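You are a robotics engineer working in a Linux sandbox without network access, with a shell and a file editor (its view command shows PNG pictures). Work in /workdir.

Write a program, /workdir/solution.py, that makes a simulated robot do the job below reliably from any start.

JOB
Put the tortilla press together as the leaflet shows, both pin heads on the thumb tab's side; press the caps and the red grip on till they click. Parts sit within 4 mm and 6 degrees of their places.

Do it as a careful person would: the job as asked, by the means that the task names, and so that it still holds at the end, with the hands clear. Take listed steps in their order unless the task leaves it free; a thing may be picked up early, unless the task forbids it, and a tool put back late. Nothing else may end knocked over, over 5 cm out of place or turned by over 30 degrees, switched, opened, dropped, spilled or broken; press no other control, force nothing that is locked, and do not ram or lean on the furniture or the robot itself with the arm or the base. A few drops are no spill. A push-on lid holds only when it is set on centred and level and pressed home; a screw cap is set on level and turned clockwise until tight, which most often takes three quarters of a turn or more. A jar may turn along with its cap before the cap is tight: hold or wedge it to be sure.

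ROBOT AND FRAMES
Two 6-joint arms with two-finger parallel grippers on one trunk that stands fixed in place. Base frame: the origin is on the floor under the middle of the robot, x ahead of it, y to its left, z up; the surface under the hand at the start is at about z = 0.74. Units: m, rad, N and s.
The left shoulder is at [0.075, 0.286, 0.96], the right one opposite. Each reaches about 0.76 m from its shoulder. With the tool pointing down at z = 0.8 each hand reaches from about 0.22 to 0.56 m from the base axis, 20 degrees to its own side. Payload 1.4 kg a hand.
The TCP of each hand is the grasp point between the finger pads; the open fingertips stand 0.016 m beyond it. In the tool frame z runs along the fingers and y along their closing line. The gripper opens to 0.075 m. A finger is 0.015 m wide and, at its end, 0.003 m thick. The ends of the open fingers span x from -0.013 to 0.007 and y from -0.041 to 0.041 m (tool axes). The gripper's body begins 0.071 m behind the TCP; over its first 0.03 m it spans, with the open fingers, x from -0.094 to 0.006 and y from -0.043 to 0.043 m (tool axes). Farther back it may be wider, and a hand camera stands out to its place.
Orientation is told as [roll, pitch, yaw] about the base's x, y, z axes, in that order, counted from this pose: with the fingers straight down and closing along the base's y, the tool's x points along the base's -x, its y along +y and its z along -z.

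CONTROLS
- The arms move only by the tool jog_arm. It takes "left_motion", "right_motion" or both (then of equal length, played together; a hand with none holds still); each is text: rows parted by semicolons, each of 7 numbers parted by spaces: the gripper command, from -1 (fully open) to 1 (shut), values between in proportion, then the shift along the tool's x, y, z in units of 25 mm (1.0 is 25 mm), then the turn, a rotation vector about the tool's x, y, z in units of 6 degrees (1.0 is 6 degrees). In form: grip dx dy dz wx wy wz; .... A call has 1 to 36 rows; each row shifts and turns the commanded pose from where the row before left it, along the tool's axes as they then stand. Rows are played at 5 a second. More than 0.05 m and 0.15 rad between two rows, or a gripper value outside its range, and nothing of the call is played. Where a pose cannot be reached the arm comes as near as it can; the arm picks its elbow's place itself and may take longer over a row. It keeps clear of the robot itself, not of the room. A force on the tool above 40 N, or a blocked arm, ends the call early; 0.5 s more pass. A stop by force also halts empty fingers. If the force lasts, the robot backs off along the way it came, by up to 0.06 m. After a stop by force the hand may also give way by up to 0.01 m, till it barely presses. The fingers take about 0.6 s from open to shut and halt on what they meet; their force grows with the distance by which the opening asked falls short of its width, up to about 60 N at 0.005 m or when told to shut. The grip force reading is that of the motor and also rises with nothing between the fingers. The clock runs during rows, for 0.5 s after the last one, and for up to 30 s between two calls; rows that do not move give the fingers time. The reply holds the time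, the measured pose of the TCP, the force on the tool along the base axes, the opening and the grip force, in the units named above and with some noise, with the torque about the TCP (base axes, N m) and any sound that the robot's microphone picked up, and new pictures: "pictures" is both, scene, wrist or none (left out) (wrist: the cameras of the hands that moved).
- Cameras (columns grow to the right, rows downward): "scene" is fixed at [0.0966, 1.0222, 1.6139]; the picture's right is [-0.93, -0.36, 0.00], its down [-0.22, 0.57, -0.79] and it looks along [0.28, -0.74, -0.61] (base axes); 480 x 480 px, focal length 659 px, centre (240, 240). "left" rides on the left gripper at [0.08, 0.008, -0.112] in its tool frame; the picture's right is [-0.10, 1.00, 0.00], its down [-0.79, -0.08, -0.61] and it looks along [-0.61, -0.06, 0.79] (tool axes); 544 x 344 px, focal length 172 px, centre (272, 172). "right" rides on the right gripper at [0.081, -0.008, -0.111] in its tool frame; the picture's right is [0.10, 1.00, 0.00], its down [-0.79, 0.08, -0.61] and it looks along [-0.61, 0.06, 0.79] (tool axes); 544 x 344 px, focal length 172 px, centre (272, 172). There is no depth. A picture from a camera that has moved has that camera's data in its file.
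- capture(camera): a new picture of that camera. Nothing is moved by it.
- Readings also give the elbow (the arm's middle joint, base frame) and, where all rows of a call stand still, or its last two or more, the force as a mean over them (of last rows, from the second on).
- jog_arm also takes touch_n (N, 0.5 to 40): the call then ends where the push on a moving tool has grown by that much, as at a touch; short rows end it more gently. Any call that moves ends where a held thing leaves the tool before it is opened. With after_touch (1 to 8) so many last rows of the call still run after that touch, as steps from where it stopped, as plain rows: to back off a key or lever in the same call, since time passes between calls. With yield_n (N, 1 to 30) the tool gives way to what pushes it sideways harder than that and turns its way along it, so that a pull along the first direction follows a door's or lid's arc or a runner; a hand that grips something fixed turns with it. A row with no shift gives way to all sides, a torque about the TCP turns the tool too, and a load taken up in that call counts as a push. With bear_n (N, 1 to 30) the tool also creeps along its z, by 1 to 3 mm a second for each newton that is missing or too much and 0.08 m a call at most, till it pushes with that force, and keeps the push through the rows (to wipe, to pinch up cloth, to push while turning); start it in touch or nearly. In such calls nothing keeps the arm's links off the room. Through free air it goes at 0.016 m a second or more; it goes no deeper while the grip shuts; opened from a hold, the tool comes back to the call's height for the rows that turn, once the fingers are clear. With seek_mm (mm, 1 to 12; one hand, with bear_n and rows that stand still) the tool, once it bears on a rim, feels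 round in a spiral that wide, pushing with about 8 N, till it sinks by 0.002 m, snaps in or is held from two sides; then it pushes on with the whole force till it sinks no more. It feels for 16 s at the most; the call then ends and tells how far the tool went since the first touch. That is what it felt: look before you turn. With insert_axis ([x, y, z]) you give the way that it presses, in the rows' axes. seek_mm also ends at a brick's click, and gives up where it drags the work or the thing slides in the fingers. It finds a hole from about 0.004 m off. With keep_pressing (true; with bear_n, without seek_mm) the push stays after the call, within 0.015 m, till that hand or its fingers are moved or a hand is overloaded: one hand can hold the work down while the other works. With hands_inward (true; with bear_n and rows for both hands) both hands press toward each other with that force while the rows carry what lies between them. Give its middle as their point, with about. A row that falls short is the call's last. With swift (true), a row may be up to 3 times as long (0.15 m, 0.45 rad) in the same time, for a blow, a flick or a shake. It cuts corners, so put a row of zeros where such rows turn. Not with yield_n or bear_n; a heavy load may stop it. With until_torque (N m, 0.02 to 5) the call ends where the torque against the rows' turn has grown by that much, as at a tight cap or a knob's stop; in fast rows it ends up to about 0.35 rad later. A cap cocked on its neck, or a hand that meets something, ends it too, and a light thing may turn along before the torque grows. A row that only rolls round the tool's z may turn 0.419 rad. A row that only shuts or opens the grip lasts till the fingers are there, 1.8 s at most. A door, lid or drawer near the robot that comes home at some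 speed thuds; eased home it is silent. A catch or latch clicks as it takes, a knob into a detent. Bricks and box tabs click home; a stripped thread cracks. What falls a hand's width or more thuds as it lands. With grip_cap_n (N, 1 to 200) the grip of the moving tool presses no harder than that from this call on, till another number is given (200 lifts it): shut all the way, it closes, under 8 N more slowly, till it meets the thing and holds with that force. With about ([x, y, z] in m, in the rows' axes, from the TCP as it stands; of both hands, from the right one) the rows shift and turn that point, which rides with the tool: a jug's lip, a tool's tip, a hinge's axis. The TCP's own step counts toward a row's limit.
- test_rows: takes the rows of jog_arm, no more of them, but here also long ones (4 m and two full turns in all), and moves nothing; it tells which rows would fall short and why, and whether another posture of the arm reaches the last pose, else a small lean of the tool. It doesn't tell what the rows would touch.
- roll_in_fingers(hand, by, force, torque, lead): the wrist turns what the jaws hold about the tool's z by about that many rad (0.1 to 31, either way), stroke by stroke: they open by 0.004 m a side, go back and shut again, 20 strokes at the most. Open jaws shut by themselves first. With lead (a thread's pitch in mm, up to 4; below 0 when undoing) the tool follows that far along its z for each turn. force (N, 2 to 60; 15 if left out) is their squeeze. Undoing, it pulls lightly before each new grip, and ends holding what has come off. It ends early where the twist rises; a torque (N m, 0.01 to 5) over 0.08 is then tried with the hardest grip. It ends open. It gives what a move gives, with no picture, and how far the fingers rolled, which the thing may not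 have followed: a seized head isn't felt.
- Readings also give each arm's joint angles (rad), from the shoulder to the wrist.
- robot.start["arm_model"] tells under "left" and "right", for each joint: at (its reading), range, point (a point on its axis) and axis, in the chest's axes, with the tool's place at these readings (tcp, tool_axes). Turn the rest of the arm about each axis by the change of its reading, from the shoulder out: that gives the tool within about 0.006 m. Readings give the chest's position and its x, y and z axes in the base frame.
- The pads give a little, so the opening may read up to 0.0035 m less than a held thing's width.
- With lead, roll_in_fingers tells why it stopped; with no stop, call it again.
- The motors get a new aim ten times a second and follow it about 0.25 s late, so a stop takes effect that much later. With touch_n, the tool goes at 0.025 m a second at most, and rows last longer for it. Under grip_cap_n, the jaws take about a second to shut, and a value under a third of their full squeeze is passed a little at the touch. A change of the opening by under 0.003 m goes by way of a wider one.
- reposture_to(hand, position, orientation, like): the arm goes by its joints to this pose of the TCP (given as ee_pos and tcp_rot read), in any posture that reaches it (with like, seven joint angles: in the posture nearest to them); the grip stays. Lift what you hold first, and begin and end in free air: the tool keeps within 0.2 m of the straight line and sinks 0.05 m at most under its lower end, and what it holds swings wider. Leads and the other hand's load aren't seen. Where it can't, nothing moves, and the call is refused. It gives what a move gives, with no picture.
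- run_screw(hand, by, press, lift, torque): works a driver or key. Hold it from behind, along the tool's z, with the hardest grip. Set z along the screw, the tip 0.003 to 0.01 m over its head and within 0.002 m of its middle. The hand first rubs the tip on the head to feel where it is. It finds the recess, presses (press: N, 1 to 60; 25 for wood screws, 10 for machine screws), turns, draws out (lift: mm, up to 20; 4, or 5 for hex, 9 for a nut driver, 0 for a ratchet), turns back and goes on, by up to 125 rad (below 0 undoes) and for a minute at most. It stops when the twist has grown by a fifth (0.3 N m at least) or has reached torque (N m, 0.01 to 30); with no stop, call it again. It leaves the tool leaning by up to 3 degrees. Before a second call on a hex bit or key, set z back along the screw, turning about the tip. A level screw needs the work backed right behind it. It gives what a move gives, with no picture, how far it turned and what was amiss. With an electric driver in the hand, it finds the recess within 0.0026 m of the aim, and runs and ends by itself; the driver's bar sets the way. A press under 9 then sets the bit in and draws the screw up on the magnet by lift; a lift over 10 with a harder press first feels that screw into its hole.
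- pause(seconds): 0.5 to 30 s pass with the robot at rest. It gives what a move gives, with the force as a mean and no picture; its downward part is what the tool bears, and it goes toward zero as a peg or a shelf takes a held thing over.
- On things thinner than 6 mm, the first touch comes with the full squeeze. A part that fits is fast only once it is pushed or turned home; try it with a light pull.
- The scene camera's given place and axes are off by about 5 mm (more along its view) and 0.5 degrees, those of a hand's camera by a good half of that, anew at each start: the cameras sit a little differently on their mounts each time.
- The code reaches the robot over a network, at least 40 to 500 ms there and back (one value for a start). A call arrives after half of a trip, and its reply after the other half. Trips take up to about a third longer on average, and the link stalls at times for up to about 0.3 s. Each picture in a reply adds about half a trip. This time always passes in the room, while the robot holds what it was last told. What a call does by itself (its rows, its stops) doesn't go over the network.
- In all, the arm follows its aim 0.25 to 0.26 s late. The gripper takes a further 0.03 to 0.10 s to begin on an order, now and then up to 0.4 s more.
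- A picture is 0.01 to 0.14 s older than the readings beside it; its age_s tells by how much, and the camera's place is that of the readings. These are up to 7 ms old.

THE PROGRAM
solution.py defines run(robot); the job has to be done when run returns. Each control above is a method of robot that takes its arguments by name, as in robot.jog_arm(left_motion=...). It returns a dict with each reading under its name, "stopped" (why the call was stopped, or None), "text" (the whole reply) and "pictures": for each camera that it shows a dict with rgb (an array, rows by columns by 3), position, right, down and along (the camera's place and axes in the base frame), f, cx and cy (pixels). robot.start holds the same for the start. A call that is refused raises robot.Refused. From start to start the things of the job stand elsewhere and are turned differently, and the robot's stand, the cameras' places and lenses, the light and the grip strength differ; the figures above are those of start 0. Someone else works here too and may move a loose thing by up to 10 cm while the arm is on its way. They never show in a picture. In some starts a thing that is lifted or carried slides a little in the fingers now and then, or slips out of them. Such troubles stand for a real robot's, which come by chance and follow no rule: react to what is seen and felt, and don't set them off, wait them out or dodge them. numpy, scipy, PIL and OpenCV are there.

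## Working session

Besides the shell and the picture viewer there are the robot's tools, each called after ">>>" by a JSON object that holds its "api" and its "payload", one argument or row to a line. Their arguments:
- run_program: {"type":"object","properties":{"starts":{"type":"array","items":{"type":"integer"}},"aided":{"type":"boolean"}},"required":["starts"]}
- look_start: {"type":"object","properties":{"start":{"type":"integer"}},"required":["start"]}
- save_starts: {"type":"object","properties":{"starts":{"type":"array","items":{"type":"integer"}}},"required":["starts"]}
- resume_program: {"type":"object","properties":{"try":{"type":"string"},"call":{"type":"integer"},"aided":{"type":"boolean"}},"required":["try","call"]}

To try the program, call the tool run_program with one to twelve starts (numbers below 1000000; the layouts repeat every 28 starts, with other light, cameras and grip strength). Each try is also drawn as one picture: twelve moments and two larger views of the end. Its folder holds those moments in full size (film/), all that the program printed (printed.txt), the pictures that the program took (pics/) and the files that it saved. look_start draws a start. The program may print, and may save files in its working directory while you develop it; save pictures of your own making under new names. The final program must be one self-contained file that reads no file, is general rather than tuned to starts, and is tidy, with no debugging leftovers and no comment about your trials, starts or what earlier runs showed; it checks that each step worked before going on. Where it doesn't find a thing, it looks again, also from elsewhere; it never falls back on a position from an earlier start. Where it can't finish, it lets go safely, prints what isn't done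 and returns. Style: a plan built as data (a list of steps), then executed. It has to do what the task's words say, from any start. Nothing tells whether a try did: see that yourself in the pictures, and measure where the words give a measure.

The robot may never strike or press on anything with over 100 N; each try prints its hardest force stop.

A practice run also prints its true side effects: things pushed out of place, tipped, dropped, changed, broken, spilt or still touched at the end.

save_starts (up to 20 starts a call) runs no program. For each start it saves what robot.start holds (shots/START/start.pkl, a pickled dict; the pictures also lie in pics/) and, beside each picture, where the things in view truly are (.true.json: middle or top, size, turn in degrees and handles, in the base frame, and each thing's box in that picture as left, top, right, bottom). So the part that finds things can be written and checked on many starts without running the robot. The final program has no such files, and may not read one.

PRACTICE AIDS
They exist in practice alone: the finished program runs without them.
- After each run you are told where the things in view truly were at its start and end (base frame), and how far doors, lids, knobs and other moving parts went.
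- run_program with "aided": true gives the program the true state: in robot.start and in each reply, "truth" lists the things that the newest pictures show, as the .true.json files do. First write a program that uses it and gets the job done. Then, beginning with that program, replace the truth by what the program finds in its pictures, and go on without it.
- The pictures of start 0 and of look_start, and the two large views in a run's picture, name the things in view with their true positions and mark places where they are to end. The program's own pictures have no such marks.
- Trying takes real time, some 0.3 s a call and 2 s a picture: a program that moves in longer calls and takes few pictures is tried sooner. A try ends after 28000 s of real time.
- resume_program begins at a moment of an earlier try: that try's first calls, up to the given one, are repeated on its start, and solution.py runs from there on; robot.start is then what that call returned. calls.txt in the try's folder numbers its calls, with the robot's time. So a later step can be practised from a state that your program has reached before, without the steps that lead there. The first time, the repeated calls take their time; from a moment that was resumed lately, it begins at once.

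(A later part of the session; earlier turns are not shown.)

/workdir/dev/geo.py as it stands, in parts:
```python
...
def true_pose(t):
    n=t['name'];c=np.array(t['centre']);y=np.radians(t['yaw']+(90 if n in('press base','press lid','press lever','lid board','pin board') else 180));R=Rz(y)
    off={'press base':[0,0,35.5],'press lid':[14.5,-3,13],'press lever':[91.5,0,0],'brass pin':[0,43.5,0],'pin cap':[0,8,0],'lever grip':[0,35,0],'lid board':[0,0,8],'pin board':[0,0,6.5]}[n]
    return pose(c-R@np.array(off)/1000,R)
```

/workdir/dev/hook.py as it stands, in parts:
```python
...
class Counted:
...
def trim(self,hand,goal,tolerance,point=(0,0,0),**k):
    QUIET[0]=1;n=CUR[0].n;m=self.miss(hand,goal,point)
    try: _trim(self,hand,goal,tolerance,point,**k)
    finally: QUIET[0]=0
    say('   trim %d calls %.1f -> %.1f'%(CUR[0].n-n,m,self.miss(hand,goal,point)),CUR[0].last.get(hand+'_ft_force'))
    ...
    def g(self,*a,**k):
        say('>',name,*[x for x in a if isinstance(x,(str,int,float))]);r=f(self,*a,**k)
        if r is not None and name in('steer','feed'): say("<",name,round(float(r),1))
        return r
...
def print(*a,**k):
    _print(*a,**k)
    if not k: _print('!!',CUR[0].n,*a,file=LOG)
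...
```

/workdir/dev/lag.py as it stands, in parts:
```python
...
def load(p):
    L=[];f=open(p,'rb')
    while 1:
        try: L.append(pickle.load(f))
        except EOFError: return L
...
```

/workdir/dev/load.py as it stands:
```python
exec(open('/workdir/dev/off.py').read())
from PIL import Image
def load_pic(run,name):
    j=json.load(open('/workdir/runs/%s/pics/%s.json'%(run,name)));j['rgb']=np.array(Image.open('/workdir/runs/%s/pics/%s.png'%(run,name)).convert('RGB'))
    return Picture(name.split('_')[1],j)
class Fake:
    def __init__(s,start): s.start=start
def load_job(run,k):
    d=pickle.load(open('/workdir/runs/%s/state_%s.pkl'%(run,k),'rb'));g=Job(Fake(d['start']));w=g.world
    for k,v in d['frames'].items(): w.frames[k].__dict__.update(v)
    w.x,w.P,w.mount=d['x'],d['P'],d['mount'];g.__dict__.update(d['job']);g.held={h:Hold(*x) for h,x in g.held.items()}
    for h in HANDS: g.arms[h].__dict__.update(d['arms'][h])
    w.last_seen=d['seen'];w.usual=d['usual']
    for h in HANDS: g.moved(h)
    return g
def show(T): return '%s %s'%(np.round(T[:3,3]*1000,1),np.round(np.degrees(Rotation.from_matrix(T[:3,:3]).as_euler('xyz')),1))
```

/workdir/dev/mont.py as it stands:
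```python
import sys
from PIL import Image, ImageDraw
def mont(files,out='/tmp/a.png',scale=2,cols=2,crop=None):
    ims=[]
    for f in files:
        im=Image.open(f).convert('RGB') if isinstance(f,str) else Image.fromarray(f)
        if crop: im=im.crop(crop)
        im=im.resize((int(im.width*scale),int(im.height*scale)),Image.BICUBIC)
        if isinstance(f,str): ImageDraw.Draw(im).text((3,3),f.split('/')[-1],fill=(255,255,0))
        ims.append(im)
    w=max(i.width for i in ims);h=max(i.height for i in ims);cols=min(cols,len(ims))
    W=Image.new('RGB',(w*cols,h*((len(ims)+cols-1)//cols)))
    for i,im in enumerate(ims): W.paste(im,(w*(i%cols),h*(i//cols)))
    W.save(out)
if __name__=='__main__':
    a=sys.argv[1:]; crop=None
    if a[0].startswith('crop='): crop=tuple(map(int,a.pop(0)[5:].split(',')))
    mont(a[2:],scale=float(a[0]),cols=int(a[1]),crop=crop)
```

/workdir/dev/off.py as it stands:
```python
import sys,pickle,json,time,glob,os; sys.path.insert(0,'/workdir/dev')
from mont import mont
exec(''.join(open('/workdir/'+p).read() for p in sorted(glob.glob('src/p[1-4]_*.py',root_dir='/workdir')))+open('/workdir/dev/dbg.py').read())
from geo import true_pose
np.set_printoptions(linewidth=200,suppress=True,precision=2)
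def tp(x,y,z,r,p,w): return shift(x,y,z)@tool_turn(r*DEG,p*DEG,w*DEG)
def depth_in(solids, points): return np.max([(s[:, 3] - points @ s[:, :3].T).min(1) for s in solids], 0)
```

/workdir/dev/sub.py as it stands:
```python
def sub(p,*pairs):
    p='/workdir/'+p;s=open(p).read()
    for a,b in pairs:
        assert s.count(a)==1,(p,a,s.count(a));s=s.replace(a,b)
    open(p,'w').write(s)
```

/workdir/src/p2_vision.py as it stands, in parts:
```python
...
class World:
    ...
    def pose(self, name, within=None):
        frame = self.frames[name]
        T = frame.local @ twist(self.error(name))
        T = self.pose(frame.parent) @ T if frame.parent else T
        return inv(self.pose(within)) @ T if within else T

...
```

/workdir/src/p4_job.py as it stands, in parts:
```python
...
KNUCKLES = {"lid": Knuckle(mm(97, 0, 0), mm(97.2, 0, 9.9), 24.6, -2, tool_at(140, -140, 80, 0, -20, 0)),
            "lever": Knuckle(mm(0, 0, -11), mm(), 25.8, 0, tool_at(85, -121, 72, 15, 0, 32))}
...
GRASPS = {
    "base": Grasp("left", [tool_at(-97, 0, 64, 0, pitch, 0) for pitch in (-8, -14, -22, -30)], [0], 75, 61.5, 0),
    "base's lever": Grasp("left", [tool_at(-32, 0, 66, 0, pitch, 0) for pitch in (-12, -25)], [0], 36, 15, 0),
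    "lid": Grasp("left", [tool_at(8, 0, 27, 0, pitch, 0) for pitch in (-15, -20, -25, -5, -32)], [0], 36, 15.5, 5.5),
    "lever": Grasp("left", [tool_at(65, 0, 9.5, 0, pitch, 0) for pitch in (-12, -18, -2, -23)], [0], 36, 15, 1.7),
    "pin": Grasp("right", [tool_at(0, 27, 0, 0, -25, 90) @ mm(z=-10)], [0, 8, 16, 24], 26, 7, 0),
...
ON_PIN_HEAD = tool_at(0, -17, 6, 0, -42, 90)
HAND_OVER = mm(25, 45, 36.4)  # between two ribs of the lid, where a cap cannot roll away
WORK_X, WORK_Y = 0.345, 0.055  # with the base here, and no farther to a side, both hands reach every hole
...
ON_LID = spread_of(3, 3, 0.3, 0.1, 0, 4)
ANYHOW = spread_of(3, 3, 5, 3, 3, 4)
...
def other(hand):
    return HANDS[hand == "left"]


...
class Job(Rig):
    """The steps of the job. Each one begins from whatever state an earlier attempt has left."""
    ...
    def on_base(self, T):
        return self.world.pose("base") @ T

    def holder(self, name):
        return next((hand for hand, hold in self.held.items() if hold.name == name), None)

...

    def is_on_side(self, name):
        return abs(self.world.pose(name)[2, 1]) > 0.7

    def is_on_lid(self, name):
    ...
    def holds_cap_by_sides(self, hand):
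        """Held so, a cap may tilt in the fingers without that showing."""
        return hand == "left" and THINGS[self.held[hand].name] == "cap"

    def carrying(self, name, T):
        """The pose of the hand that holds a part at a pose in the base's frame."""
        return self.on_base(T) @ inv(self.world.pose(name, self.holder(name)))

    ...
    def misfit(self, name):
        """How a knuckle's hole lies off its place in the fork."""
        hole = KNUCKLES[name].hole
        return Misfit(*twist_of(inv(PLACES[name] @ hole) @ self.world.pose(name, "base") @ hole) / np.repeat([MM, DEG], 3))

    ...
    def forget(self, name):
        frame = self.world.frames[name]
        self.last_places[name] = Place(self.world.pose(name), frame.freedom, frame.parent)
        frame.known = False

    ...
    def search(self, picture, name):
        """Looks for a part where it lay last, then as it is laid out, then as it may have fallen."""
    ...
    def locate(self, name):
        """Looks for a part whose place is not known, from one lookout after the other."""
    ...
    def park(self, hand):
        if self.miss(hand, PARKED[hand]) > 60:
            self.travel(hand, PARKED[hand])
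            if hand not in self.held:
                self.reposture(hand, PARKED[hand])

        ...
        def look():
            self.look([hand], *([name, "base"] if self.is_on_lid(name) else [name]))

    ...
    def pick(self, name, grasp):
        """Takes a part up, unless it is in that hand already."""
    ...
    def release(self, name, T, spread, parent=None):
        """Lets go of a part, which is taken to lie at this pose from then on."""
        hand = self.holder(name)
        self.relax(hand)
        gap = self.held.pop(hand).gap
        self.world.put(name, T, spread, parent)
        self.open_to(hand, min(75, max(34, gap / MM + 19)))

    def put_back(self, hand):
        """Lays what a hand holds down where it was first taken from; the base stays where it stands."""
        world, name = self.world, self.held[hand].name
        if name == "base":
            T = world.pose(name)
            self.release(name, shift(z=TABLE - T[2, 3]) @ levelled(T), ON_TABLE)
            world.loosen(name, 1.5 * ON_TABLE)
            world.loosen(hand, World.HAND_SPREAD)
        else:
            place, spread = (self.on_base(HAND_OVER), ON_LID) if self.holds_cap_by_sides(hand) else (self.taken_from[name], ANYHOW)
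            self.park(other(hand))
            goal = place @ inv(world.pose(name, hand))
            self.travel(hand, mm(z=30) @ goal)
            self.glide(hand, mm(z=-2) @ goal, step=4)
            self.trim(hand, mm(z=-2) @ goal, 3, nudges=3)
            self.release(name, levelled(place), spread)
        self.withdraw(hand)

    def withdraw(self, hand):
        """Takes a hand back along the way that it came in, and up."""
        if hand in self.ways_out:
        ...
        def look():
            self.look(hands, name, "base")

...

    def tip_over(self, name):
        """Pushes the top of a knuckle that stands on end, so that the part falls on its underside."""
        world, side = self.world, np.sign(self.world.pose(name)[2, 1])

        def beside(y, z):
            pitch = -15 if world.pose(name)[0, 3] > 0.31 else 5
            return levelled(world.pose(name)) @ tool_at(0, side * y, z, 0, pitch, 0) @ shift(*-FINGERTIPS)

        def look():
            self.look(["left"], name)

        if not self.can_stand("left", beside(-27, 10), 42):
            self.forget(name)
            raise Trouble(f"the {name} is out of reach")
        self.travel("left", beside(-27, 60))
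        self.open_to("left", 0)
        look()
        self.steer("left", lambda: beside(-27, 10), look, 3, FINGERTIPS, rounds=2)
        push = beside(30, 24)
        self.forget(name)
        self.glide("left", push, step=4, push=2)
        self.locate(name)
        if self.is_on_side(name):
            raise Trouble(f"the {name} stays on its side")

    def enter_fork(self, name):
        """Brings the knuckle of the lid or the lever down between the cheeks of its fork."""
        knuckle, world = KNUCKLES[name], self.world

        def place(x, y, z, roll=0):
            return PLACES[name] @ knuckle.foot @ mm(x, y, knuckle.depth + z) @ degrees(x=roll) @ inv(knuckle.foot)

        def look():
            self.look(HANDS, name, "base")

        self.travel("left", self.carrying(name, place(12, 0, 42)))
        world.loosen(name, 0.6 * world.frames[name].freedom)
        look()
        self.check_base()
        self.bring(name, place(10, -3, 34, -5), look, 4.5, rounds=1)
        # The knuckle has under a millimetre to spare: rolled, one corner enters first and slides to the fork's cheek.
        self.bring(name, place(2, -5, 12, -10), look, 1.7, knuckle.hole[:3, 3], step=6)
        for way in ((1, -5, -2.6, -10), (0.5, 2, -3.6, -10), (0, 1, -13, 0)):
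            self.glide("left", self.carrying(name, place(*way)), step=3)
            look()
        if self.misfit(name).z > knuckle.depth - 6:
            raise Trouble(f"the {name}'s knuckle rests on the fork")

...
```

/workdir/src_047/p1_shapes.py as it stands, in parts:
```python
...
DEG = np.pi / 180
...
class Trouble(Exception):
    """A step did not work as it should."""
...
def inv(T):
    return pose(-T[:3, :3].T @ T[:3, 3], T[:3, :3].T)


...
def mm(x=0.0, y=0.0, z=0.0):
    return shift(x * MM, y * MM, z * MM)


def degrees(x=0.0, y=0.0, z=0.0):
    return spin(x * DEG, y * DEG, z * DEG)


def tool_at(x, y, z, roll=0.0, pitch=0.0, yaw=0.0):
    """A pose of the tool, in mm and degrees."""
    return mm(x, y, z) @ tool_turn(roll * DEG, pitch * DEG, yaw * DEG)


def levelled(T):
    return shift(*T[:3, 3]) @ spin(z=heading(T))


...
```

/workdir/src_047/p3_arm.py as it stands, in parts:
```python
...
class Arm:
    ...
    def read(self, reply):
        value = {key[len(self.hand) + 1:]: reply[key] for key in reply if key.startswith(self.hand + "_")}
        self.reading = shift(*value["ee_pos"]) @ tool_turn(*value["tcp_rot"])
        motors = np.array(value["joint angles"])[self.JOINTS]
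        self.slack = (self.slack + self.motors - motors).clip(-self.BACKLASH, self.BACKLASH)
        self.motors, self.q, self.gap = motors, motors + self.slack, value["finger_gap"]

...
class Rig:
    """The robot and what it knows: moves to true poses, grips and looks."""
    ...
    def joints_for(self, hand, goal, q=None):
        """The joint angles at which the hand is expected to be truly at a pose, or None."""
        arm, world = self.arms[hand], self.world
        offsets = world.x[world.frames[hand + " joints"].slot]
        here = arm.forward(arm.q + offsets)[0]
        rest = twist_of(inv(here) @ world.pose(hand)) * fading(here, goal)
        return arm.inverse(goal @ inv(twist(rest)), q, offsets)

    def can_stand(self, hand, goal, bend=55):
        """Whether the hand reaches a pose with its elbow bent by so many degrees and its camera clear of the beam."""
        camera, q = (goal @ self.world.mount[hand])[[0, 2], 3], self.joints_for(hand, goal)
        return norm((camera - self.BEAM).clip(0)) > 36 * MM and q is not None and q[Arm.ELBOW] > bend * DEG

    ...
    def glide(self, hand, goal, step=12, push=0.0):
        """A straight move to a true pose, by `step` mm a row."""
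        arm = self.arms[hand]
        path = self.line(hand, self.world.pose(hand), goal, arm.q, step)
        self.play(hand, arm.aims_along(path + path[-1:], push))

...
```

```bash
cd /workdir && for s in 2801 2803 2812 2813 2814 2823 2804; do echo == $s; n=$(grep -n 'FAULT drop' runs/049_start$s/dev.txt | tail -1 | cut -d: -f1); sed -n "$n,\$p" runs/049_start$s/dev.txt | grep ' find \|!!\|> tip' | cut -c1-110; done
```

```text
== 2801
!! 189 FAULT drop lever [256.2  -5.4 837.5] [-8.5  0.   0. ]
!! 191 lay the lever into the tall fork: the lever has slipped out of the left hand
   201 find l0.6/0.0 lever True ~[  5.7 -13.6 -18.4] [ 86.6   4.2 -18.9] x19
> tip_over lever
   232 find r0.6/0.0 lever True ~[10.8  4.9 -5.2] [-75.3  10.9 -44.2] x19
!! 235 lay the lever into the tall fork: the lever stays on its side
> tip_over lever
   252 find r0.6/0.0 lever True ~[ 5.8 -2.  -5.5] [ 95.7   6.4 -40.1] x19
!! 255 lay the lever into the tall fork: the lever stays on its side
> tip_over lever
!! 278 lay the lever into the tall fork: the left hand does not get where it is sent
> tip_over lever
!! 303 lay the lever into the tall fork: the left hand does not get where it is sent
!! 303 Not done: lay the lever into the tall fork
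== 2803
!! 131 FAULT drop lever [270.   50.1 819. ] [-10.5   0.    3. ]
!! 133 lay the lever into the tall fork: the lever has slipped out of the left hand
   144 find l0.5/0.0 lever True ~[1.7 0.9 0.2] [-110.3    7.8   23. ] x19
> tip_over lever
   172 find l0.7/0.0 lever True ~[  8.4  -0.1 -12. ] [-96.2   6.1  49.9] x19
!! 175 lay the lever into the tall fork: the lever stays on its side
> tip_over lever
   202 find l0.1/0.0 lever True ~[11.1 -3.1 -9.5] [-89.2   8.1  62.6] x19
!! 205 lay the lever into the tall fork: the lever stays on its side
> tip_over lever
   216 find l0.0/0.0 lever True ~[20.5  2.5 -6.9] [1.4 0.8 0.8] x20
!! 222 lay the lever into the tall fork: the lever does not show where it was
   227 find l0.0/0.0 lever False ~[ 47.7  -5.1 -30.3] [  2.5   1.7 -13.9] x21
   230 find l0.0/0.0 lever False [412.6  83.2 790. ] [92.6  4.2 10.7] x39
   236 find r0.0/0.0 lever False ~[  7.3 -21.8 -27.8] [-87.6   3.8   3.9] x57
   242 find l0.0/0.0 lever False [381.9 -17.5 798.8] [-87.7   3.9  -1. ] x75
   245 find l0.0/0.0 lever True ~[21.9  2.1 -8.9] [1.3 1.  0.6] x93
!! 251 lay the lever into the tall fork: the lever does not show where it was
   256 find l0.0/0.0 lever False [276.3 212.7 762.1] [ 91.8   5.6 -78.7] x21
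   259 find l0.0/0.0 lever False [438.7  87.  767.7] [1.5 3.4 7.9] x39
   265 find r0.0/0.0 lever False ~[ 39.5  -4.9 -29.2] [-88.5   2.4   5.3] x57
   271 find l0.0/0.0 lever False [354.5 -26.6 792.7] [91.8  5.5  4.6] x75
   274 find l0.4/0.0 lever True ~[21.3 12.  11.2] [-88.6  11.6  -2.9] x93
> tip_over lever
!! 282 lay the lever into the tall fork: the lever does not show where it was
!! 282 Not done: lay the lever into the tall fork
== 2812
!! 136 FAULT drop lever [260.7  -0.5 827.7] [-10.1   0.6  -1.8]
!! 138 lay the lever into the tall fork: the lever has slipped out of the left hand
   148 find r0.3/0.0 lever True ~[ 0.7 -1.2 -8.4] [-91.8   1.5   9.3] x19
> tip_over lever
   176 find l0.2/0.0 lever True ~[-1.9 -5.1 -6.6] [-89.2  -0.1   0.9] x19
!! 179 lay the lever into the tall fork: the lever stays on its side
> tip_over lever
   206 find l0.5/0.0 lever True ~[-8.6 -1.  -1. ] [-75.7   2.2  -5.1] x19
!! 209 lay the lever into the tall fork: the lever stays on its side
> tip_over lever
   220 find l0.2/0.0 lever True ~[ -7.6  -9.3 -28.6] [-89.   -3.1  -4.9] x19
!! 223 lay the lever into the tall fork: the lever stays on its side
> tip_over lever
!! 231 lay the lever into the tall fork: the left hand was held back on its way
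> tip_over lever
!! 258 lay the lever into the tall fork: the left hand does not get where it is sent
!! 258 Not done: lay the lever into the tall fork
== 2813
!! 201 FAULT drop lever [250.6  33.1 817.7] [-10.   -0.2   0.2]
!! 203 lay the lever into the tall fork: the lever has slipped out of the left hand
   213 find l0.3/0.0 lever True ~[  6.2 -14.8 -12.3] [74.2 -2.4 12.8] x19
> tip_over lever
   225 find l0.0/0.0 lever False [375.5  61.7 773. ] [-106.3   10.5   12. ] x19
   231 find r0.3/0.0 lever True ~[-1.5  5.9 -1. ] [-101.     1.2    5.4] x37
!! 234 lay the lever into the tall fork: the lever stays on its side
> tip_over lever
   261 find l0.1/0.0 lever True ~[ 1.6 -5.7 -6.7] [-0.2  4.4 48.4] x19
!! 281 lay the lever into the tall fork: the lever does not show where it was
!! 326 lay the lever into the tall fork: the lever's hole is not in line with the fork's
!! 349 lay the lever into the tall fork: the lever's hole is not in line with the fork's
!! 349 Not done: lay the lever into the tall fork
== 2814
!! 205 FAULT drop lever [262.1   0.5 854.3] [-5.4  0.4  1.3]
!! 207 lay the lever into the tall fork: the lever has slipped out of the left hand
   217 find l0.9/0.1 lever True ~[ 9.1  3.3 -5.2] [91.9  5.3 -5.7] x19
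> tip_over lever
   245 find l0.2/0.0 lever True ~[10.6  5.  -0.8] [71.6  1.6  4. ] x19
!! 248 lay the lever into the tall fork: the lever stays on its side
> tip_over lever
   268 find l0.9/0.0 lever True ~[ 9.1  5.8 -3.4] [75.8  6.7  5.1] x19
!! 271 lay the lever into the tall fork: the lever stays on its side
> tip_over lever
   298 find l0.5/0.0 lever True ~[16.5  6.5 -6.1] [69.8  5.8 10.4] x19
!! 301 lay the lever into the tall fork: the lever stays on its side
> tip_over lever
   316 find l0.6/0.0 lever True ~[16.3  6.2 -7.2] [70.3  5.9 10.2] x19
!! 319 lay the lever into the tall fork: the lever stays on its side
!! 319 Not done: lay the lever into the tall fork
== 2823
!! 179 FAULT drop lever [266.7 -33.2 834.6] [-9.8 -0.  -2.2]
!! 181 lay the lever into the tall fork: the lever has slipped out of the left hand
   191 find l1.4/0.1 lever True ~[ 7.8 -5.9 -4.4] [-89.2   0.    8.2] x20
> tip_over lever
   222 find r0.0/0.0 lever True ~[ 9.3 -5.6 -7.8] [ 3.3 -0.9  0.3] x19
!! 228 lay the lever into the tall fork: the lever does not show where it was
   233 find l0.2/0.0 lever True ~[ 6.  -5.5 -5.5] [-89.4   0.2   0.5] x21
> tip_over lever
   261 find l0.7/0.0 lever True ~[ 4.1 -6.1  0.5] [-77.7   0.8  -0.2] x19
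!! 264 lay the lever into the tall fork: the lever stays on its side
> tip_over lever
   294 find r0.4/0.0 lever True ~[-2.5 -5.5  5.9] [-71.1  11.1   0.9] x19
!! 297 lay the lever into the tall fork: the lever stays on its side
> tip_over lever
   310 find l0.1/0.0 lever True ~[ 1.1 -2.6  6.5] [-75.1   3.1  -1.8] x19
!! 313 lay the lever into the tall fork: the lever stays on its side
!! 313 Not done: lay the lever into the tall fork
== 2804
!! 250 FAULT drop lever [266.7  22.7 828.6] [-9.   0.7  0.7]
!! 252 lay the lever into the tall fork: the lever has slipped out of the left hand
   262 find l0.1/0.0 lever True ~[-8.3  2.8 -6.7] [-8.9 -2.  -0.7] x20
!! 334 lay the lever into the tall fork: the lever's hole is not in line with the fork's
!! 392 lay the lever into the tall fork: the lever's hole is not in line with the fork's
!! 462 lay the lever into the tall fork: the lever's hole is not in line with the fork's
!! 509 lay the lever into the tall fork: the lever's knuckle rests on the fork
!! 509 Not done: lay the lever into the tall fork
```

```bash
cd /workdir && cat > dev/forks.py <<'EOF'
"""forks.py lid|lever RUNS: the last four looks of each enter_fork"""
import sys,re,glob
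name=sys.argv[1]
for f in sorted(p for a in sys.argv[2:] for p in glob.glob('/workdir/runs/%s*/dev.txt'%a)):
    L=open(f).read().split('\n')
    for i,l in enumerate(L):
        if l.startswith('> enter_fork '+name):
            j=next(k for k in range(i+1,len(L)) if L[k].startswith(('> line_up','!!')))
            if 'FAULT' in L[j] or 'slipped' in L[j]: continue
            v=[re.search(name+r' \S+ ~\[([^\]]*)\] \[([^\]]*)\]',x) for x in L[i:j] if ' look ' in x];v=[m for m in v if m]
            print(f.split('/')[-2][:3],f.split('/')[-2][9:].ljust(6),'OK ' if L[j][0]=='>' else 'BAD',' | '.join('%4.1f %4.1f %4.1f r%5.1f w%4.1f'%(*map(float,m[1].split()),float(m[2].split()[0]),float(m[2].split()[2])) for m in v[-4:]))
EOF
python3 dev/forks.py lid 047 048 049
```

```text
047 2808   OK   2.9 -3.3 36.8 r -9.9 w 0.0 |  2.3 -3.3 27.6 r-10.6 w 0.2 |  0.6  1.4 20.7 r-10.1 w-0.4 |  2.2  0.7  9.4 r -0.8 w 0.9
047 2811   OK   1.1 -2.9 35.6 r -9.8 w-0.1 |  2.9 -4.0 27.3 r-10.5 w 0.2 |  0.3  0.5 20.8 r-10.2 w-0.7 |  1.0  0.1 11.4 r -0.9 w 0.7
047 2814   OK   1.5 -2.0 36.6 r-10.1 w 0.3 |  4.7 -4.9 29.9 r-10.5 w 0.0 |  0.0  1.1 20.0 r-10.3 w-0.2 |  1.8  0.4 11.0 r -1.2 w 0.3
047 2815   OK   1.8 -2.4 37.3 r-10.0 w 0.1 |  6.3 -5.3 35.2 r-10.7 w 0.0 | -1.2  1.1 22.1 r-10.2 w-0.3 |  2.3  0.0  9.5 r -0.8 w 0.7
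047 2816   OK   1.5 -2.4 36.1 r -9.7 w-0.2 |  2.4 -3.4 27.0 r-10.4 w 0.1 |  2.2  1.6 20.9 r-10.5 w-0.0 |  0.9 -0.1 10.3 r -1.1 w 0.5
047 2818   OK   2.4 -2.8 36.9 r -9.8 w 0.0 |  0.1 -2.6 25.1 r-10.2 w 0.0 |  0.3  1.1 20.8 r-10.5 w-0.3 |  0.4  0.7  9.2 r -1.1 w 0.4
047 2819   OK   2.5 -1.8 36.4 r -9.8 w 0.1 |  3.2 -3.5 29.8 r-10.5 w 0.4 |  0.6  1.1 20.6 r-10.3 w-0.3 |  0.4 -0.0  9.8 r -0.8 w 0.2
047 2820   OK   2.4 -1.6 35.9 r-10.2 w 0.1 |  4.5 -5.5 33.0 r-10.9 w 0.3 | -1.0 -0.1 21.7 r-10.3 w-0.6 |  2.1  0.7  9.2 r -0.8 w 0.5
047 2821   OK   2.5 -3.6 37.4 r-10.5 w 0.1 |  1.8 -2.1 22.4 r-10.3 w 0.4 |  1.9 -2.1 20.7 r-10.5 w-0.5 | -1.4 -0.3  9.4 r -0.9 w 0.0
047 2822   OK   2.0 -3.5 37.3 r-10.2 w 0.1 |  3.4 -5.0 25.9 r-10.4 w-0.3 |  2.8  1.9 19.4 r-10.1 w 0.1 | -1.5  0.7 12.4 r -1.6 w 0.4
047 2824   OK   2.2 -3.2 36.1 r-10.0 w-0.1 |  2.7 -3.3 30.4 r-10.6 w 0.6 |  1.3  2.6 21.7 r-10.0 w-0.2 |  3.6  1.0 10.6 r -1.0 w 0.6
047 2825   OK   1.5 -2.4 37.6 r -9.3 w 0.0 |  2.7 -3.1 27.3 r-10.2 w 0.2 |  0.7  2.1 20.9 r-10.2 w-0.1 |  2.6  1.1 10.6 r -1.3 w 0.4
048 2800   OK   2.6 -2.3 37.2 r-10.0 w 0.5 |  2.3 -2.5 24.2 r-10.2 w-0.0 |  1.2 -0.8 21.0 r-10.4 w-0.5 |  1.6  0.8 10.2 r -1.5 w 0.3
048 2801   BAD  3.1 -2.5 36.8 r-10.3 w 0.4 |  3.4 -3.7 22.7 r -9.9 w 0.1 |  3.4 -3.5 22.5 r-11.0 w-0.4 |  5.1 -3.7 25.0 r -1.9 w 0.5
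048 2801   OK   1.5 -2.3 36.3 r-10.1 w 0.1 |  3.6 -4.5 27.5 r-10.7 w 0.3 |  0.3  1.0 20.4 r-10.0 w-0.4 |  0.0 -1.1 11.6 r -1.2 w 0.2
048 2802   OK   2.0 -2.2 35.3 r-10.2 w 0.0 |  3.5 -4.3 24.7 r-10.2 w 0.4 |  2.8  1.3 20.2 r-10.5 w-0.5 | -2.5  0.3 10.8 r -1.1 w 0.4
048 2803   OK   2.2 -2.8 35.9 r-10.0 w-0.3 |  2.6 -3.2 27.6 r-10.4 w-0.1 |  0.4  1.5 22.1 r-10.3 w-0.1 |  3.0  0.3 10.4 r -1.0 w 0.3
048 2804   OK   2.4 -2.5 37.2 r-10.0 w 0.1 |  2.5 -2.7 31.2 r-10.5 w 0.3 |  1.5  1.8 22.6 r -9.9 w-0.4 |  1.3  0.4  8.6 r -0.8 w 0.6
048 2806   OK   2.8 -4.1 36.4 r-10.6 w 0.0 |  0.6 -1.9 29.0 r-10.4 w 0.1 | -0.8  1.3 22.1 r -9.9 w 0.1 |  2.0  0.1  8.7 r -0.4 w 0.4
048 2812   OK   1.3 -3.5 36.7 r-10.0 w-0.1 |  4.6 -7.3 32.6 r-10.8 w 0.2 | -0.0  1.6 20.7 r -9.9 w-0.3 | -0.8 -0.1  8.7 r -0.9 w-0.0
048 2813   OK   0.9 -4.2 36.0 r-10.3 w 0.1 |  1.0 -3.6 28.0 r-10.4 w 0.3 |  1.7  1.8 22.6 r-10.3 w-0.0 |  0.3 -0.5 10.5 r -0.6 w 0.0
048 2817   OK   2.2 -2.8 36.2 r-10.1 w 0.1 |  5.3 -5.5 25.3 r-10.5 w 0.0 |  1.3  1.0 20.3 r-10.2 w-0.3 | -0.5 -0.3 12.5 r -1.5 w 0.2
048 2819   OK   0.8 -2.5 36.7 r-10.3 w-0.1 |  6.3 -4.1 28.7 r-10.4 w 0.5 |  1.9 -0.2 21.7 r-10.4 w-0.2 | -0.9  1.0  9.3 r -0.5 w 0.6
049 2800   OK   2.9 -2.9 36.9 r-10.2 w 0.1 |  2.1 -0.2 21.4 r -9.6 w 0.0 |  2.2 -0.6 21.5 r-10.4 w-0.2 | -0.2  0.6  9.4 r -1.2 w 0.1
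049 2801   OK   0.6 -2.3 36.4 r -9.8 w-0.1 |  0.8 -3.6 25.4 r-10.3 w 0.0 |  1.1  2.1 20.3 r-10.2 w-0.2 |  1.5  0.9 10.5 r -0.8 w 0.8
049 2802   OK   2.0 -3.0 36.5 r-10.2 w 0.1 |  2.8 -5.0 30.4 r-10.9 w 0.1 |  1.6  1.6 22.6 r-10.4 w-0.4 |  0.7 -0.4 10.2 r -1.0 w 0.3
049 2803   OK   2.2 -2.4 38.1 r-10.1 w 0.1 |  2.9 -3.8 27.8 r-10.1 w 0.1 |  1.7  1.8 22.0 r-10.1 w 0.1 |  0.9 -0.8 12.2 r -1.4 w-0.2
049 2804   BAD  2.1 -2.2 37.0 r-10.2 w 0.2 |  2.4 -3.4 23.0 r-10.0 w-0.1 |  2.5 -3.0 21.7 r-10.7 w-0.2 |  5.7 -2.5 24.6 r -1.9 w 0.3
049 2804   BAD  3.3 -2.0 36.9 r-10.1 w 0.3 |  3.2 -5.0 32.9 r-10.9 w 0.0 | -0.9  0.6 21.9 r -9.8 w-0.5 |  8.3 -4.6 24.5 r -2.1 w 0.3
049 2804   OK   2.4 -2.7 36.6 r-10.0 w 0.2 |  3.4 -5.2 34.0 r-10.9 w-0.0 |  1.4  1.3 22.3 r-10.5 w-0.5 |  1.2  0.1  9.2 r -0.4 w 0.5
049 2806   BAD  3.8 -3.0 36.6 r-10.1 w-0.1 |  3.8 -3.8 25.3 r-10.3 w 0.1 |  0.7 -1.0 21.5 r-10.2 w-0.1 |  6.0 -4.5 25.0 r -1.6 w 0.4
049 2806   OK   2.9 -3.2 34.6 r-10.1 w 0.0 | -1.7 -4.2 22.4 r -9.7 w 0.1 |  3.4 -2.6 21.9 r-10.4 w-0.6 |  1.4 -0.5 10.3 r -1.8 w 0.4
049 2812   OK   1.3 -2.8 36.7 r-10.1 w 0.1 |  2.6 -4.0 28.9 r-10.9 w 0.1 |  4.1  1.9 22.7 r-10.3 w-0.2 | -1.1  0.3  7.3 r -1.0 w 0.9
049 2813   OK   2.1 -3.0 36.9 r-10.3 w-0.0 |  1.3 -3.0 27.1 r-10.5 w 0.2 |  1.9 -2.7 23.2 r-10.6 w-0.3 |  0.4 -3.2 11.2 r -1.2 w-0.5
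049 2814   OK   2.0 -3.0 37.4 r-10.2 w 0.1 |  3.3 -4.8 28.6 r-10.3 w-0.2 |  1.5  0.7 21.7 r-10.5 w-0.3 |  1.3  2.4  9.7 r -1.1 w 0.8
049 2817   OK   0.5 -2.7 37.2 r-10.2 w-0.2 |  4.0 -4.1 23.4 r-10.3 w 0.3 |  2.5  0.9 20.0 r-10.6 w-0.4 | -0.2 -0.2 13.6 r -1.1 w 0.3
049 2819   BAD  2.3 -3.1 36.3 r-10.2 w 0.2 |  5.0 -4.5 25.7 r-10.2 w 0.2 |  2.3 -2.9 21.8 r-10.7 w-0.6 |  5.4 -1.9 24.7 r -1.8 w 0.4
049 2819   OK   2.1 -3.2 36.9 r-10.3 w 0.2 |  3.0 -2.6 29.9 r-10.2 w 0.2 |  0.5  0.4 18.6 r-10.3 w-0.6 |  2.8  0.0  8.3 r -1.1 w 0.9
049 2823   OK   2.1 -3.3 35.3 r-10.3 w 0.1 |  4.4 -2.4 22.2 r-10.0 w 0.4 |  3.8 -1.2 21.7 r-10.6 w-0.2 | -0.7  1.3  9.2 r -1.2 w 0.7
```

```bash
cd /workdir && n=$(grep -n 'saved 3' runs/049_start2804/dev.txt | cut -d: -f1); sed -n "$((n-14)),$n p" runs/049_start2804/dev.txt | grep -v jog_ | cut -c1-150; n=$(grep -n 'FAULT drop' runs/049_start2804/dev.txt | tail -1 | cut -d: -f1); sed -n "$n,+95p" runs/049_start2804/dev.txt | grep -v 'jog_\|repo' | cut -c1-135
```

```text
   157 look l0.4/0.1 r0.3/0.1 lid 0.66/0.66 ~[-2.2 -0.3  0.8] [ 0.1 -0.   0.1] H[15.7 -0.5 25.2] [ 179.9  -14.6 -179.4] | base 0.75/0.85 [362.5  20.3 
   trim 3 calls 2.2 -> 1.4 [-5.2, 3.7, -2.2]
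   162 look l0.6/0.1 r0.5/0.1 lid 0.64/0.65 ~[-1.  -0.4  0. ] [0.3 0.3 0.1] H[15.7 -0.5 25.2] [ 179.9  -14.6 -179.4] | base 0.74/0.86 [362.5  20.3 740
   trim 1 calls 1.0 -> 0.4 [-6.0, 2.1, -2.3]
   165 look l1.3/0.5 r0.5/0.2 lid 0.65/0.70 ~[ 0.6  1.1 -1.1] [0.3 0.3 0.4] H[15.7 -0.5 25.2] [ 179.9  -14.6 -179.4] | base 0.60/0.85 [362.6  20.3 740
> release lid base
> withdraw left
   170 look l2.4/0.9 r1.6/0.3 lid 0.77/0.69 ~[-0.7 -0.3 -0. ] [ 0.   0.  -0.2] | base 0.86/0.86 [363.1  20.  740.1] [-0.  -0.   1.2] x2
== saved 3 call 171
!! 250 FAULT drop lever [266.7  22.7 828.6] [-9.   0.7  0.7]
!! 252 lay the lever into the tall fork: the lever has slipped out of the left hand
> recover
> withdraw left
> withdraw right
===== 5 lay the lever into the tall fork
> search lever
   262 find l0.1/0.0 lever True ~[-8.3  2.8 -6.7] [-8.9 -2.  -0.7] x20
> grasp lever
   268 look l0.2/0.0 lever 0.67 ~[-9.4  2.6 -2.4] [-10.3  -5.4   0.1] x2
> steer left 3.5
   270 look l1.8/0.4 lever 0.65 ~[-9.5  2.7 -2.1] [-9.4 -5.5 -0.1] x1
   trim 1 calls 5.8 -> 1.8 [-2.4, 3.9, -0.6]
   272 look l0.3/0.2 lever 0.69 ~[-9.5  2.7 -2. ] [-8.7 -5.5 -0.1] x1
< steer 2.2
> steer left 1.7
   274 look l1.9/0.7 lever 0.65 ~[-9.5  2.8 -2. ] [-8.2 -5.5 -0.2] x2
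   trim 2 calls 3.3 -> 1.5 [-3.2, 3.9, 0.9]
   277 look l0.5/0.3 lever 0.68 ~[-9.5  2.8 -2. ] [-8.  -5.5 -0.2] x1
< steer 1.4
   282 look l0.0/0.0 lever 0.71 ~[-8.4  5.1 55.9] [-7.4 -7.6  0.3] H[66.3 -0.3 -4.9] [-180.   -10.6  179.9] x1
   285 look r3.2/0.8 base 0.77 [364.3  20.9 740.6] [-0.2 -0.1  0.4] x1
> enter_fork lever
   288 look l9.0/3.4 r0.5/0.2 lever 0.80/0.84 ~[ 16.6 -13.7  67.2] [ 2.5 -2.6  0.4] H[66.5 -0.4 -6.4] [-179.9   -7.9  179.8] | base 0.6
> steer left 4.5
   291 look l1.4/0.9 r0.3/0.1 lever 0.71/0.82 ~[ 7.4  1.7 57.6] [-3.2  0.9  1. ] H[66.5 -0.4 -5.3] [-179.9   -7.7  179.8] | base 0.69/0
   trim 1 calls 5.2 -> 1.1 [4.7, -4.4, -0.9]
   294 look l1.2/0.6 r0.2/0.0 lever 0.71/0.79 ~[10.7 -1.2 58.9] [-4.1  0.3  0.6] H[66.5 -0.4 -5.5] [-179.9   -7.7  179.8] | base 0.66/0
< steer 1.6
> steer left 1.7
   297 look l1.9/0.6 r0.3/0.1 lever 0.72/0.76 ~[ 0.9 -1.1 37.2] [-10.    0.5   0.4] H[66.5 -0.3 -5.5] [-179.8   -7.6  179.8] | base 0.6
   trim 3 calls 2.4 -> 1.2 [-2.6, 2.5, -2.6]
   302 look l0.8/0.4 r0.5/0.1 lever 0.67/0.81 ~[ 2.3 -1.8 37.5] [-10.2  -0.2   0.2] H[66.5 -0.3 -5.4] [-179.8   -6.9  179.8] | base 0.5
< steer 1.4
   305 look l0.8/0.1 r0.2/0.0 lever 0.67/0.80 ~[ 5.6 -5.6 27.6] [-10.4  -1.3  -0.2] H[66.5 -0.3 -5.4] [-179.9   -6.7  179.8] | base 0.5
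   308 look l1.0/0.2 r0.2/0.1 lever 0.64/0.80 ~[-0.9  0.6 21.3] [-10.6   0.   -0.5] H[66.6 -0.4 -4.4] [-179.9   -6.6  179.8] | base 0.5
   311 look l1.1/0.6 r0.4/0.1 lever 0.71/0.79 ~[ 3.7  0.1 16. ] [-0.7 -0.1 -0. ] H[66.5 -0.4 -5.3] [-179.9   -6.8  179.7] | base 0.64/0
> line_up lever
   trim 5 calls 3.8 -> 1.5 [2.4, -1.4, -0.4]
   319 look l1.3/0.4 r0.7/0.3 lever 0.70/0.78 ~[ 1.4  0.3 10.4] [ 0.3 -2.3 -0.1] H[66.6 -0.4 -3.3] [179.9  -4.9 179.7] | base 0.65/0.79
   322 look l0.8/0.4 r0.6/0.2 lever 0.77/0.73 ~[ 1.5  0.3 10.1] [ 0.3 -2.1 -0.1] H[66.7 -0.4 -3. ] [179.9  -4.6 179.7] | base 0.65/0.76
   325 look l0.6/0.3 r0.3/0.1 lever 0.74/0.80 ~[1.8 0.3 9.2] [-0.2 -2.9 -0.2] H[66.6 -0.4 -0.8] [179.8  -2.8 179.7] | base 0.68/0.77 [3
   329 look l3.0/0.1 r0.3/0.0 lever 0.76/0.78 ~[1.9 0.2 9.2] [-0.1 -2.9 -0.1] H[66.7 -0.4 -0.7] [179.7  -2.7 179.7] | base 0.69/0.77 [3
> release lever base
> withdraw left
   334 look l5.4/0.7 r1.5/0.2 lever 0.82/0.32 ~[3.4 1.4 4.6] [-0.4 -3.4 -0.1] | base 0.64/0.76 [362.2  21.4 741. ] [-0.5 -0.5  0. ] x3
!! 334 lay the lever into the tall fork: the lever's hole is not in line with the fork's
> recover
> withdraw left
> withdraw right
===== 5 lay the lever into the tall fork
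> grasp lever
   339 look l0.6/0.2 lever 0.85 ~[3.6 1.5 4.3] [ 1.3 -3.7  0.3] x1
> steer left 3.5
   341 look l3.5/0.4 lever 0.83 ~[3.6 1.5 4.1] [ 1.2 -3.9  0.3] x1
```

```bash
cd /workdir && cat > /tmp/r5.py <<'EOF'
exec(open('/workdir/dev/load.py').read())
for S in range(0,28,3):
    start=pickle.load(open('/workdir/shots/%d/start.pkl'%S,'rb'));Rig.calibrate=lambda *a:None;g=Job(Fake(start))
    truth=json.load(open(sorted(glob.glob('/workdir/shots/%d/pics/*scene.true.json'%S))[0]))['things']
    T=true_pose([t for t in truth if t['name']=='press lever'][0]);T=T[1] if isinstance(T,tuple) else T
    out=[]
    for side in (-1,1):
        for pitch in (-2,-12,-23):
            hold=mm(z=-2.45)@degrees(x=-90*side)@mm(z=2.45)@tool_at(65,0,9.5,0,pitch,0)
            for dx in (0,-40):
                goal=T@mm(x=dx,z=14)@degrees(x=45*side)@hold;q=g.joints_for('left',goal)
                out.append('--' if q is None else '%2d'%(q[2]/DEG))
        out.append('|')
    print(S,np.round(T[:3,3]*1000),*out)
EOF
OMP_NUM_THREADS=1 python3 /tmp/r5.py
```

```text
0 [439. 198. 767.] -- -- -- 47 55 70 | 79 94 96 109 111 123 |
3 [439. 314. 767.] 38 63 66 82 87 99 | 53 73 76 91 96 107 |
6 [436. 204. 767.] -- -- -- 53 60 74 | 78 93 95 108 111 122 |
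9 [437. 272. 767.] 50 71 74 89 94 106 | 44 67 70 85 90 102 |
12 [434. 156. 767.] -- -- -- 49 57 72 | 70 86 89 102 106 117 |
15 [446. 202. 767.] -- -- 41 63 70 84 | 58 77 80 95 99 111 |
18 [437. 220. 767.] -- -- 36 59 66 79 | 74 90 92 105 109 120 |
21 [441. 220. 767.] -- -- -- 56 63 77 | 74 90 92 105 108 120 |
24 [444. 108. 767.] -- -- -- -- -- 54 | 61 80 82 97 100 112 |
27 [448. 198. 767.] -- -- -- 47 56 71 | 70 87 89 103 106 118 |
```

```bash
cd /workdir && ls runs/049_start2814/ov | tail -32 | tr '\n' ' '; python3 dev/mont.py 0.7 2 runs/049_start2814/ov/0217_left.jpg runs/049_start2803/ov/0144_left.jpg runs/049_start2801/ov/0201_left.jpg runs/049_start2813/ov/0213_left.jpg
```

```text
0175_left.jpg 0181_left.jpg 0183_left.jpg 0186_left.jpg 0188_left.jpg 0190_left.jpg 0195_left.jpg 0198_right.jpg 0201_left.jpg 0201_right.jpg 0204_left.jpg 0204_right.jpg 0217_left.jpg 0223_left.jpg 0225_left.jpg 0233_left.jpg 0241_left.jpg 0245_left.jpg 0253_left.jpg 0255_left.jpg 0260_left.jpg 0264_left.jpg 0268_left.jpg 0276_left.jpg 0278_left.jpg 0286_left.jpg 0294_left.jpg 0298_left.jpg 0306_left.jpg 0308_left.jpg 0312_left.jpg 0316_left.jpg 
```

View /tmp/a.png

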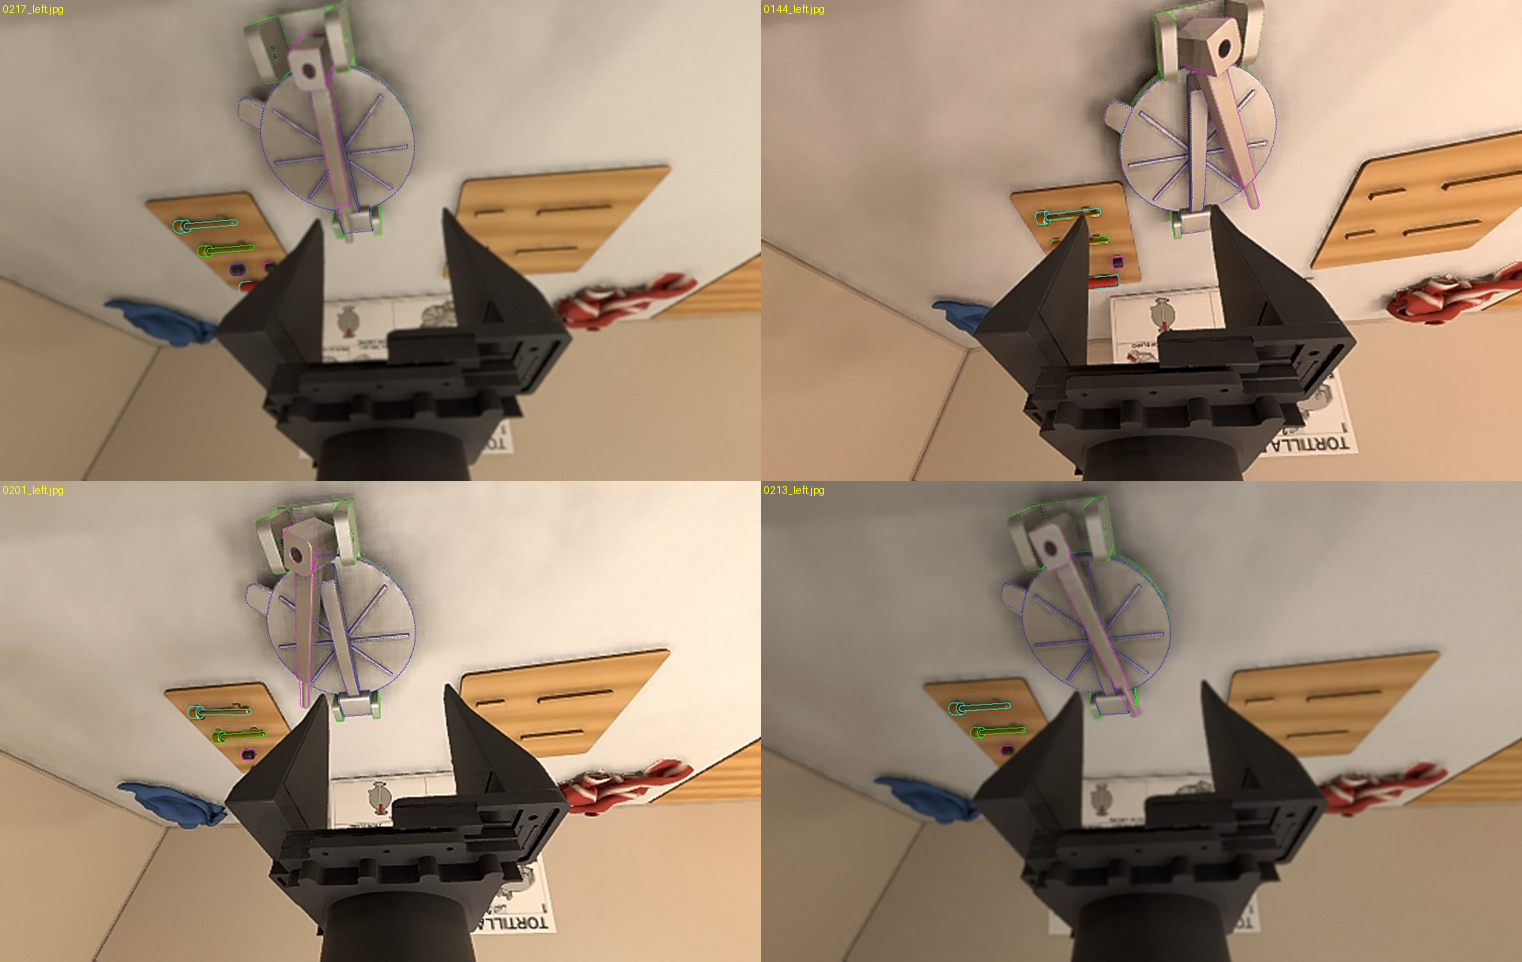

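```bash
cd /workdir && cat > /tmp/ed5.py <<'EOF'
exec(open('dev/sub.py').read())
s=open('src/p4_job.py').read()
a=s.index('    def tip_over(self, name):');b=s.index('    def enter_fork(self, name):')
s=s[:a]+'''    def set_upright(self, name):
        """Takes up a lever that lies on its side, and lays it down so that it falls on its underside."""
        across = BAR_AXIS @ degrees(x=-90 * self.side_up(name)) @ inv(BAR_AXIS)
        self.pick(name, GRASPS[name]._replace(poses=[across @ T for T in GRASPS[name].poses]))
        self.put_back("left")
        self.locate(name)
        if self.side_up(name):
            raise Trouble(f"the {name} stays on its side")

'''+s[b:]
open('src/p4_job.py','w').write(s)
sub('src/p4_job.py',
('''        if self.is_on_side(name):
            self.tip_over(name)
''','''        if self.side_up(name):
            self.set_upright(name)
'''),
('''    def is_on_side(self, name):
        return abs(self.world.pose(name)[2, 1]) > 0.7
''','''    def side_up(self, name):
        """1 or -1 where a part lies, or was taken up, with its left or its right side on top; else 0."""
        hand = self.holder(name)
        return round((-0.7 if hand else 0.7) * self.world.pose(name, hand)[2, 1]) if name in KNUCKLES else 0
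'''),
('''HAND_OVER = mm(''','''BAR_AXIS = mm(z=-2.45)  # in the lever's frame
HAND_OVER = mm('''),
('''    def put_back(self, hand):
        """Lays what a hand holds down where it was first taken from; the base stays where it stands."""
''','''    def place_to_leave(self, name):
        """Where a held part was first taken from; one that lay on its side goes there half way upright."""
        hand, place = self.holder(name), self.taken_from[name]
        if not self.side_up(name):
            return place
        places = [levelled(place) @ mm(x, y, 14) @ degrees(x=45 * self.side_up(name)) for x in (0, -20, -40) for y in (0, 120)]
        return next((T for T in places if self.can_stand(hand, T @ inv(self.world.pose(name, hand)), 50)), places[-1])

    def put_back(self, hand):
        """Lays down what a hand holds; the base stays where it stands."""
'''),
('''            place, spread = (self.on_base(HAND_OVER), ON_LID) if self.holds_cap_by_sides(hand) else (self.taken_from[name], ANYHOW)
            self.park(other(hand))
            goal = place @ inv(world.pose(name, hand))
''','''            place, spread = (self.on_base(HAND_OVER), ON_LID) if self.holds_cap_by_sides(hand) else (self.place_to_leave(name), ANYHOW)
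            self.park(other(hand))
            goal = place @ inv(world.pose(name, hand))
'''),
('''            self.release(name, levelled(place), spread)
''','''            self.release(name, levelled(place), spread)
            self.ways_out[hand] = -0.04 * goal[:3, 2]
            if name in KNUCKLES:
                self.forget(name)
'''),
('''        for way in ((1, -5, -2.6, -10), (0.5, 2, -3.6, -10), (0, 1, -13, 0)):
            self.glide("left", self.carrying(name, place(*way)), step=3)
            look()
''','''        for way in ((1, -5, -2.6, -10), (0.5, 2, -3.6, -10), (0, 2, -13, 0)):
            if way[3] == 0 and self.misfit(name).y < 0.5:
                self.trim("left", self.carrying(name, place(0.5, 2.5, -4.5, -10)), 1.5, hole, nudges=3)
            self.glide("left", self.carrying(name, place(*way)), step=3)
            look()
'''))
EOF
python3 /tmp/ed5.py; grep -n "def enter_fork" -A30 src/p4_job.py
```

```text
419:    def enter_fork(self, name):
420-        """Brings the knuckle of the lid or the lever down between the cheeks of its fork."""
421-        knuckle, world = KNUCKLES[name], self.world
422-
423-        def place(x, y, z, roll=0):
424-            return PLACES[name] @ knuckle.foot @ mm(x, y, knuckle.depth + z) @ degrees(x=roll) @ inv(knuckle.foot)
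425-
426-        def look():
427-            self.look(HANDS, name, "base")
428-
429-        self.travel("left", self.carrying(name, place(12, 0, 42)))
430-        world.loosen(name, 0.6 * world.frames[name].freedom)
431-        look()
432-        self.check_base()
433-        self.bring(name, place(10, -3, 34, -5), look, 4.5, rounds=1)
434-        # The knuckle has under a millimetre to spare: rolled, one corner enters first and slides to the fork's cheek.
435-        self.bring(name, place(2, -5, 12, -10), look, 1.7, knuckle.hole[:3, 3], step=6)
436-        for way in ((1, -5, -2.6, -10), (0.5, 2, -3.6, -10), (0, 2, -13, 0)):
437-            if way[3] == 0 and self.misfit(name).y < 0.5:
438-                self.trim("left", self.carrying(name, place(0.5, 2.5, -4.5, -10)), 1.5, hole, nudges=3)
439-            self.glide("left", self.carrying(name, place(*way)), step=3)
440-            look()
441-        if self.misfit(name).z > knuckle.depth - 6:
442-            raise Trouble(f"the {name}'s knuckle rests on the fork")
443-
444-    def line_up(self, name):
445-        """Lowers a knuckle in its fork till the part rests, and slides it till the holes are in line."""
446-        knuckle, world = KNUCKLES[name], self.world
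447-
448-        def look():
449-            world.catch_up()
```

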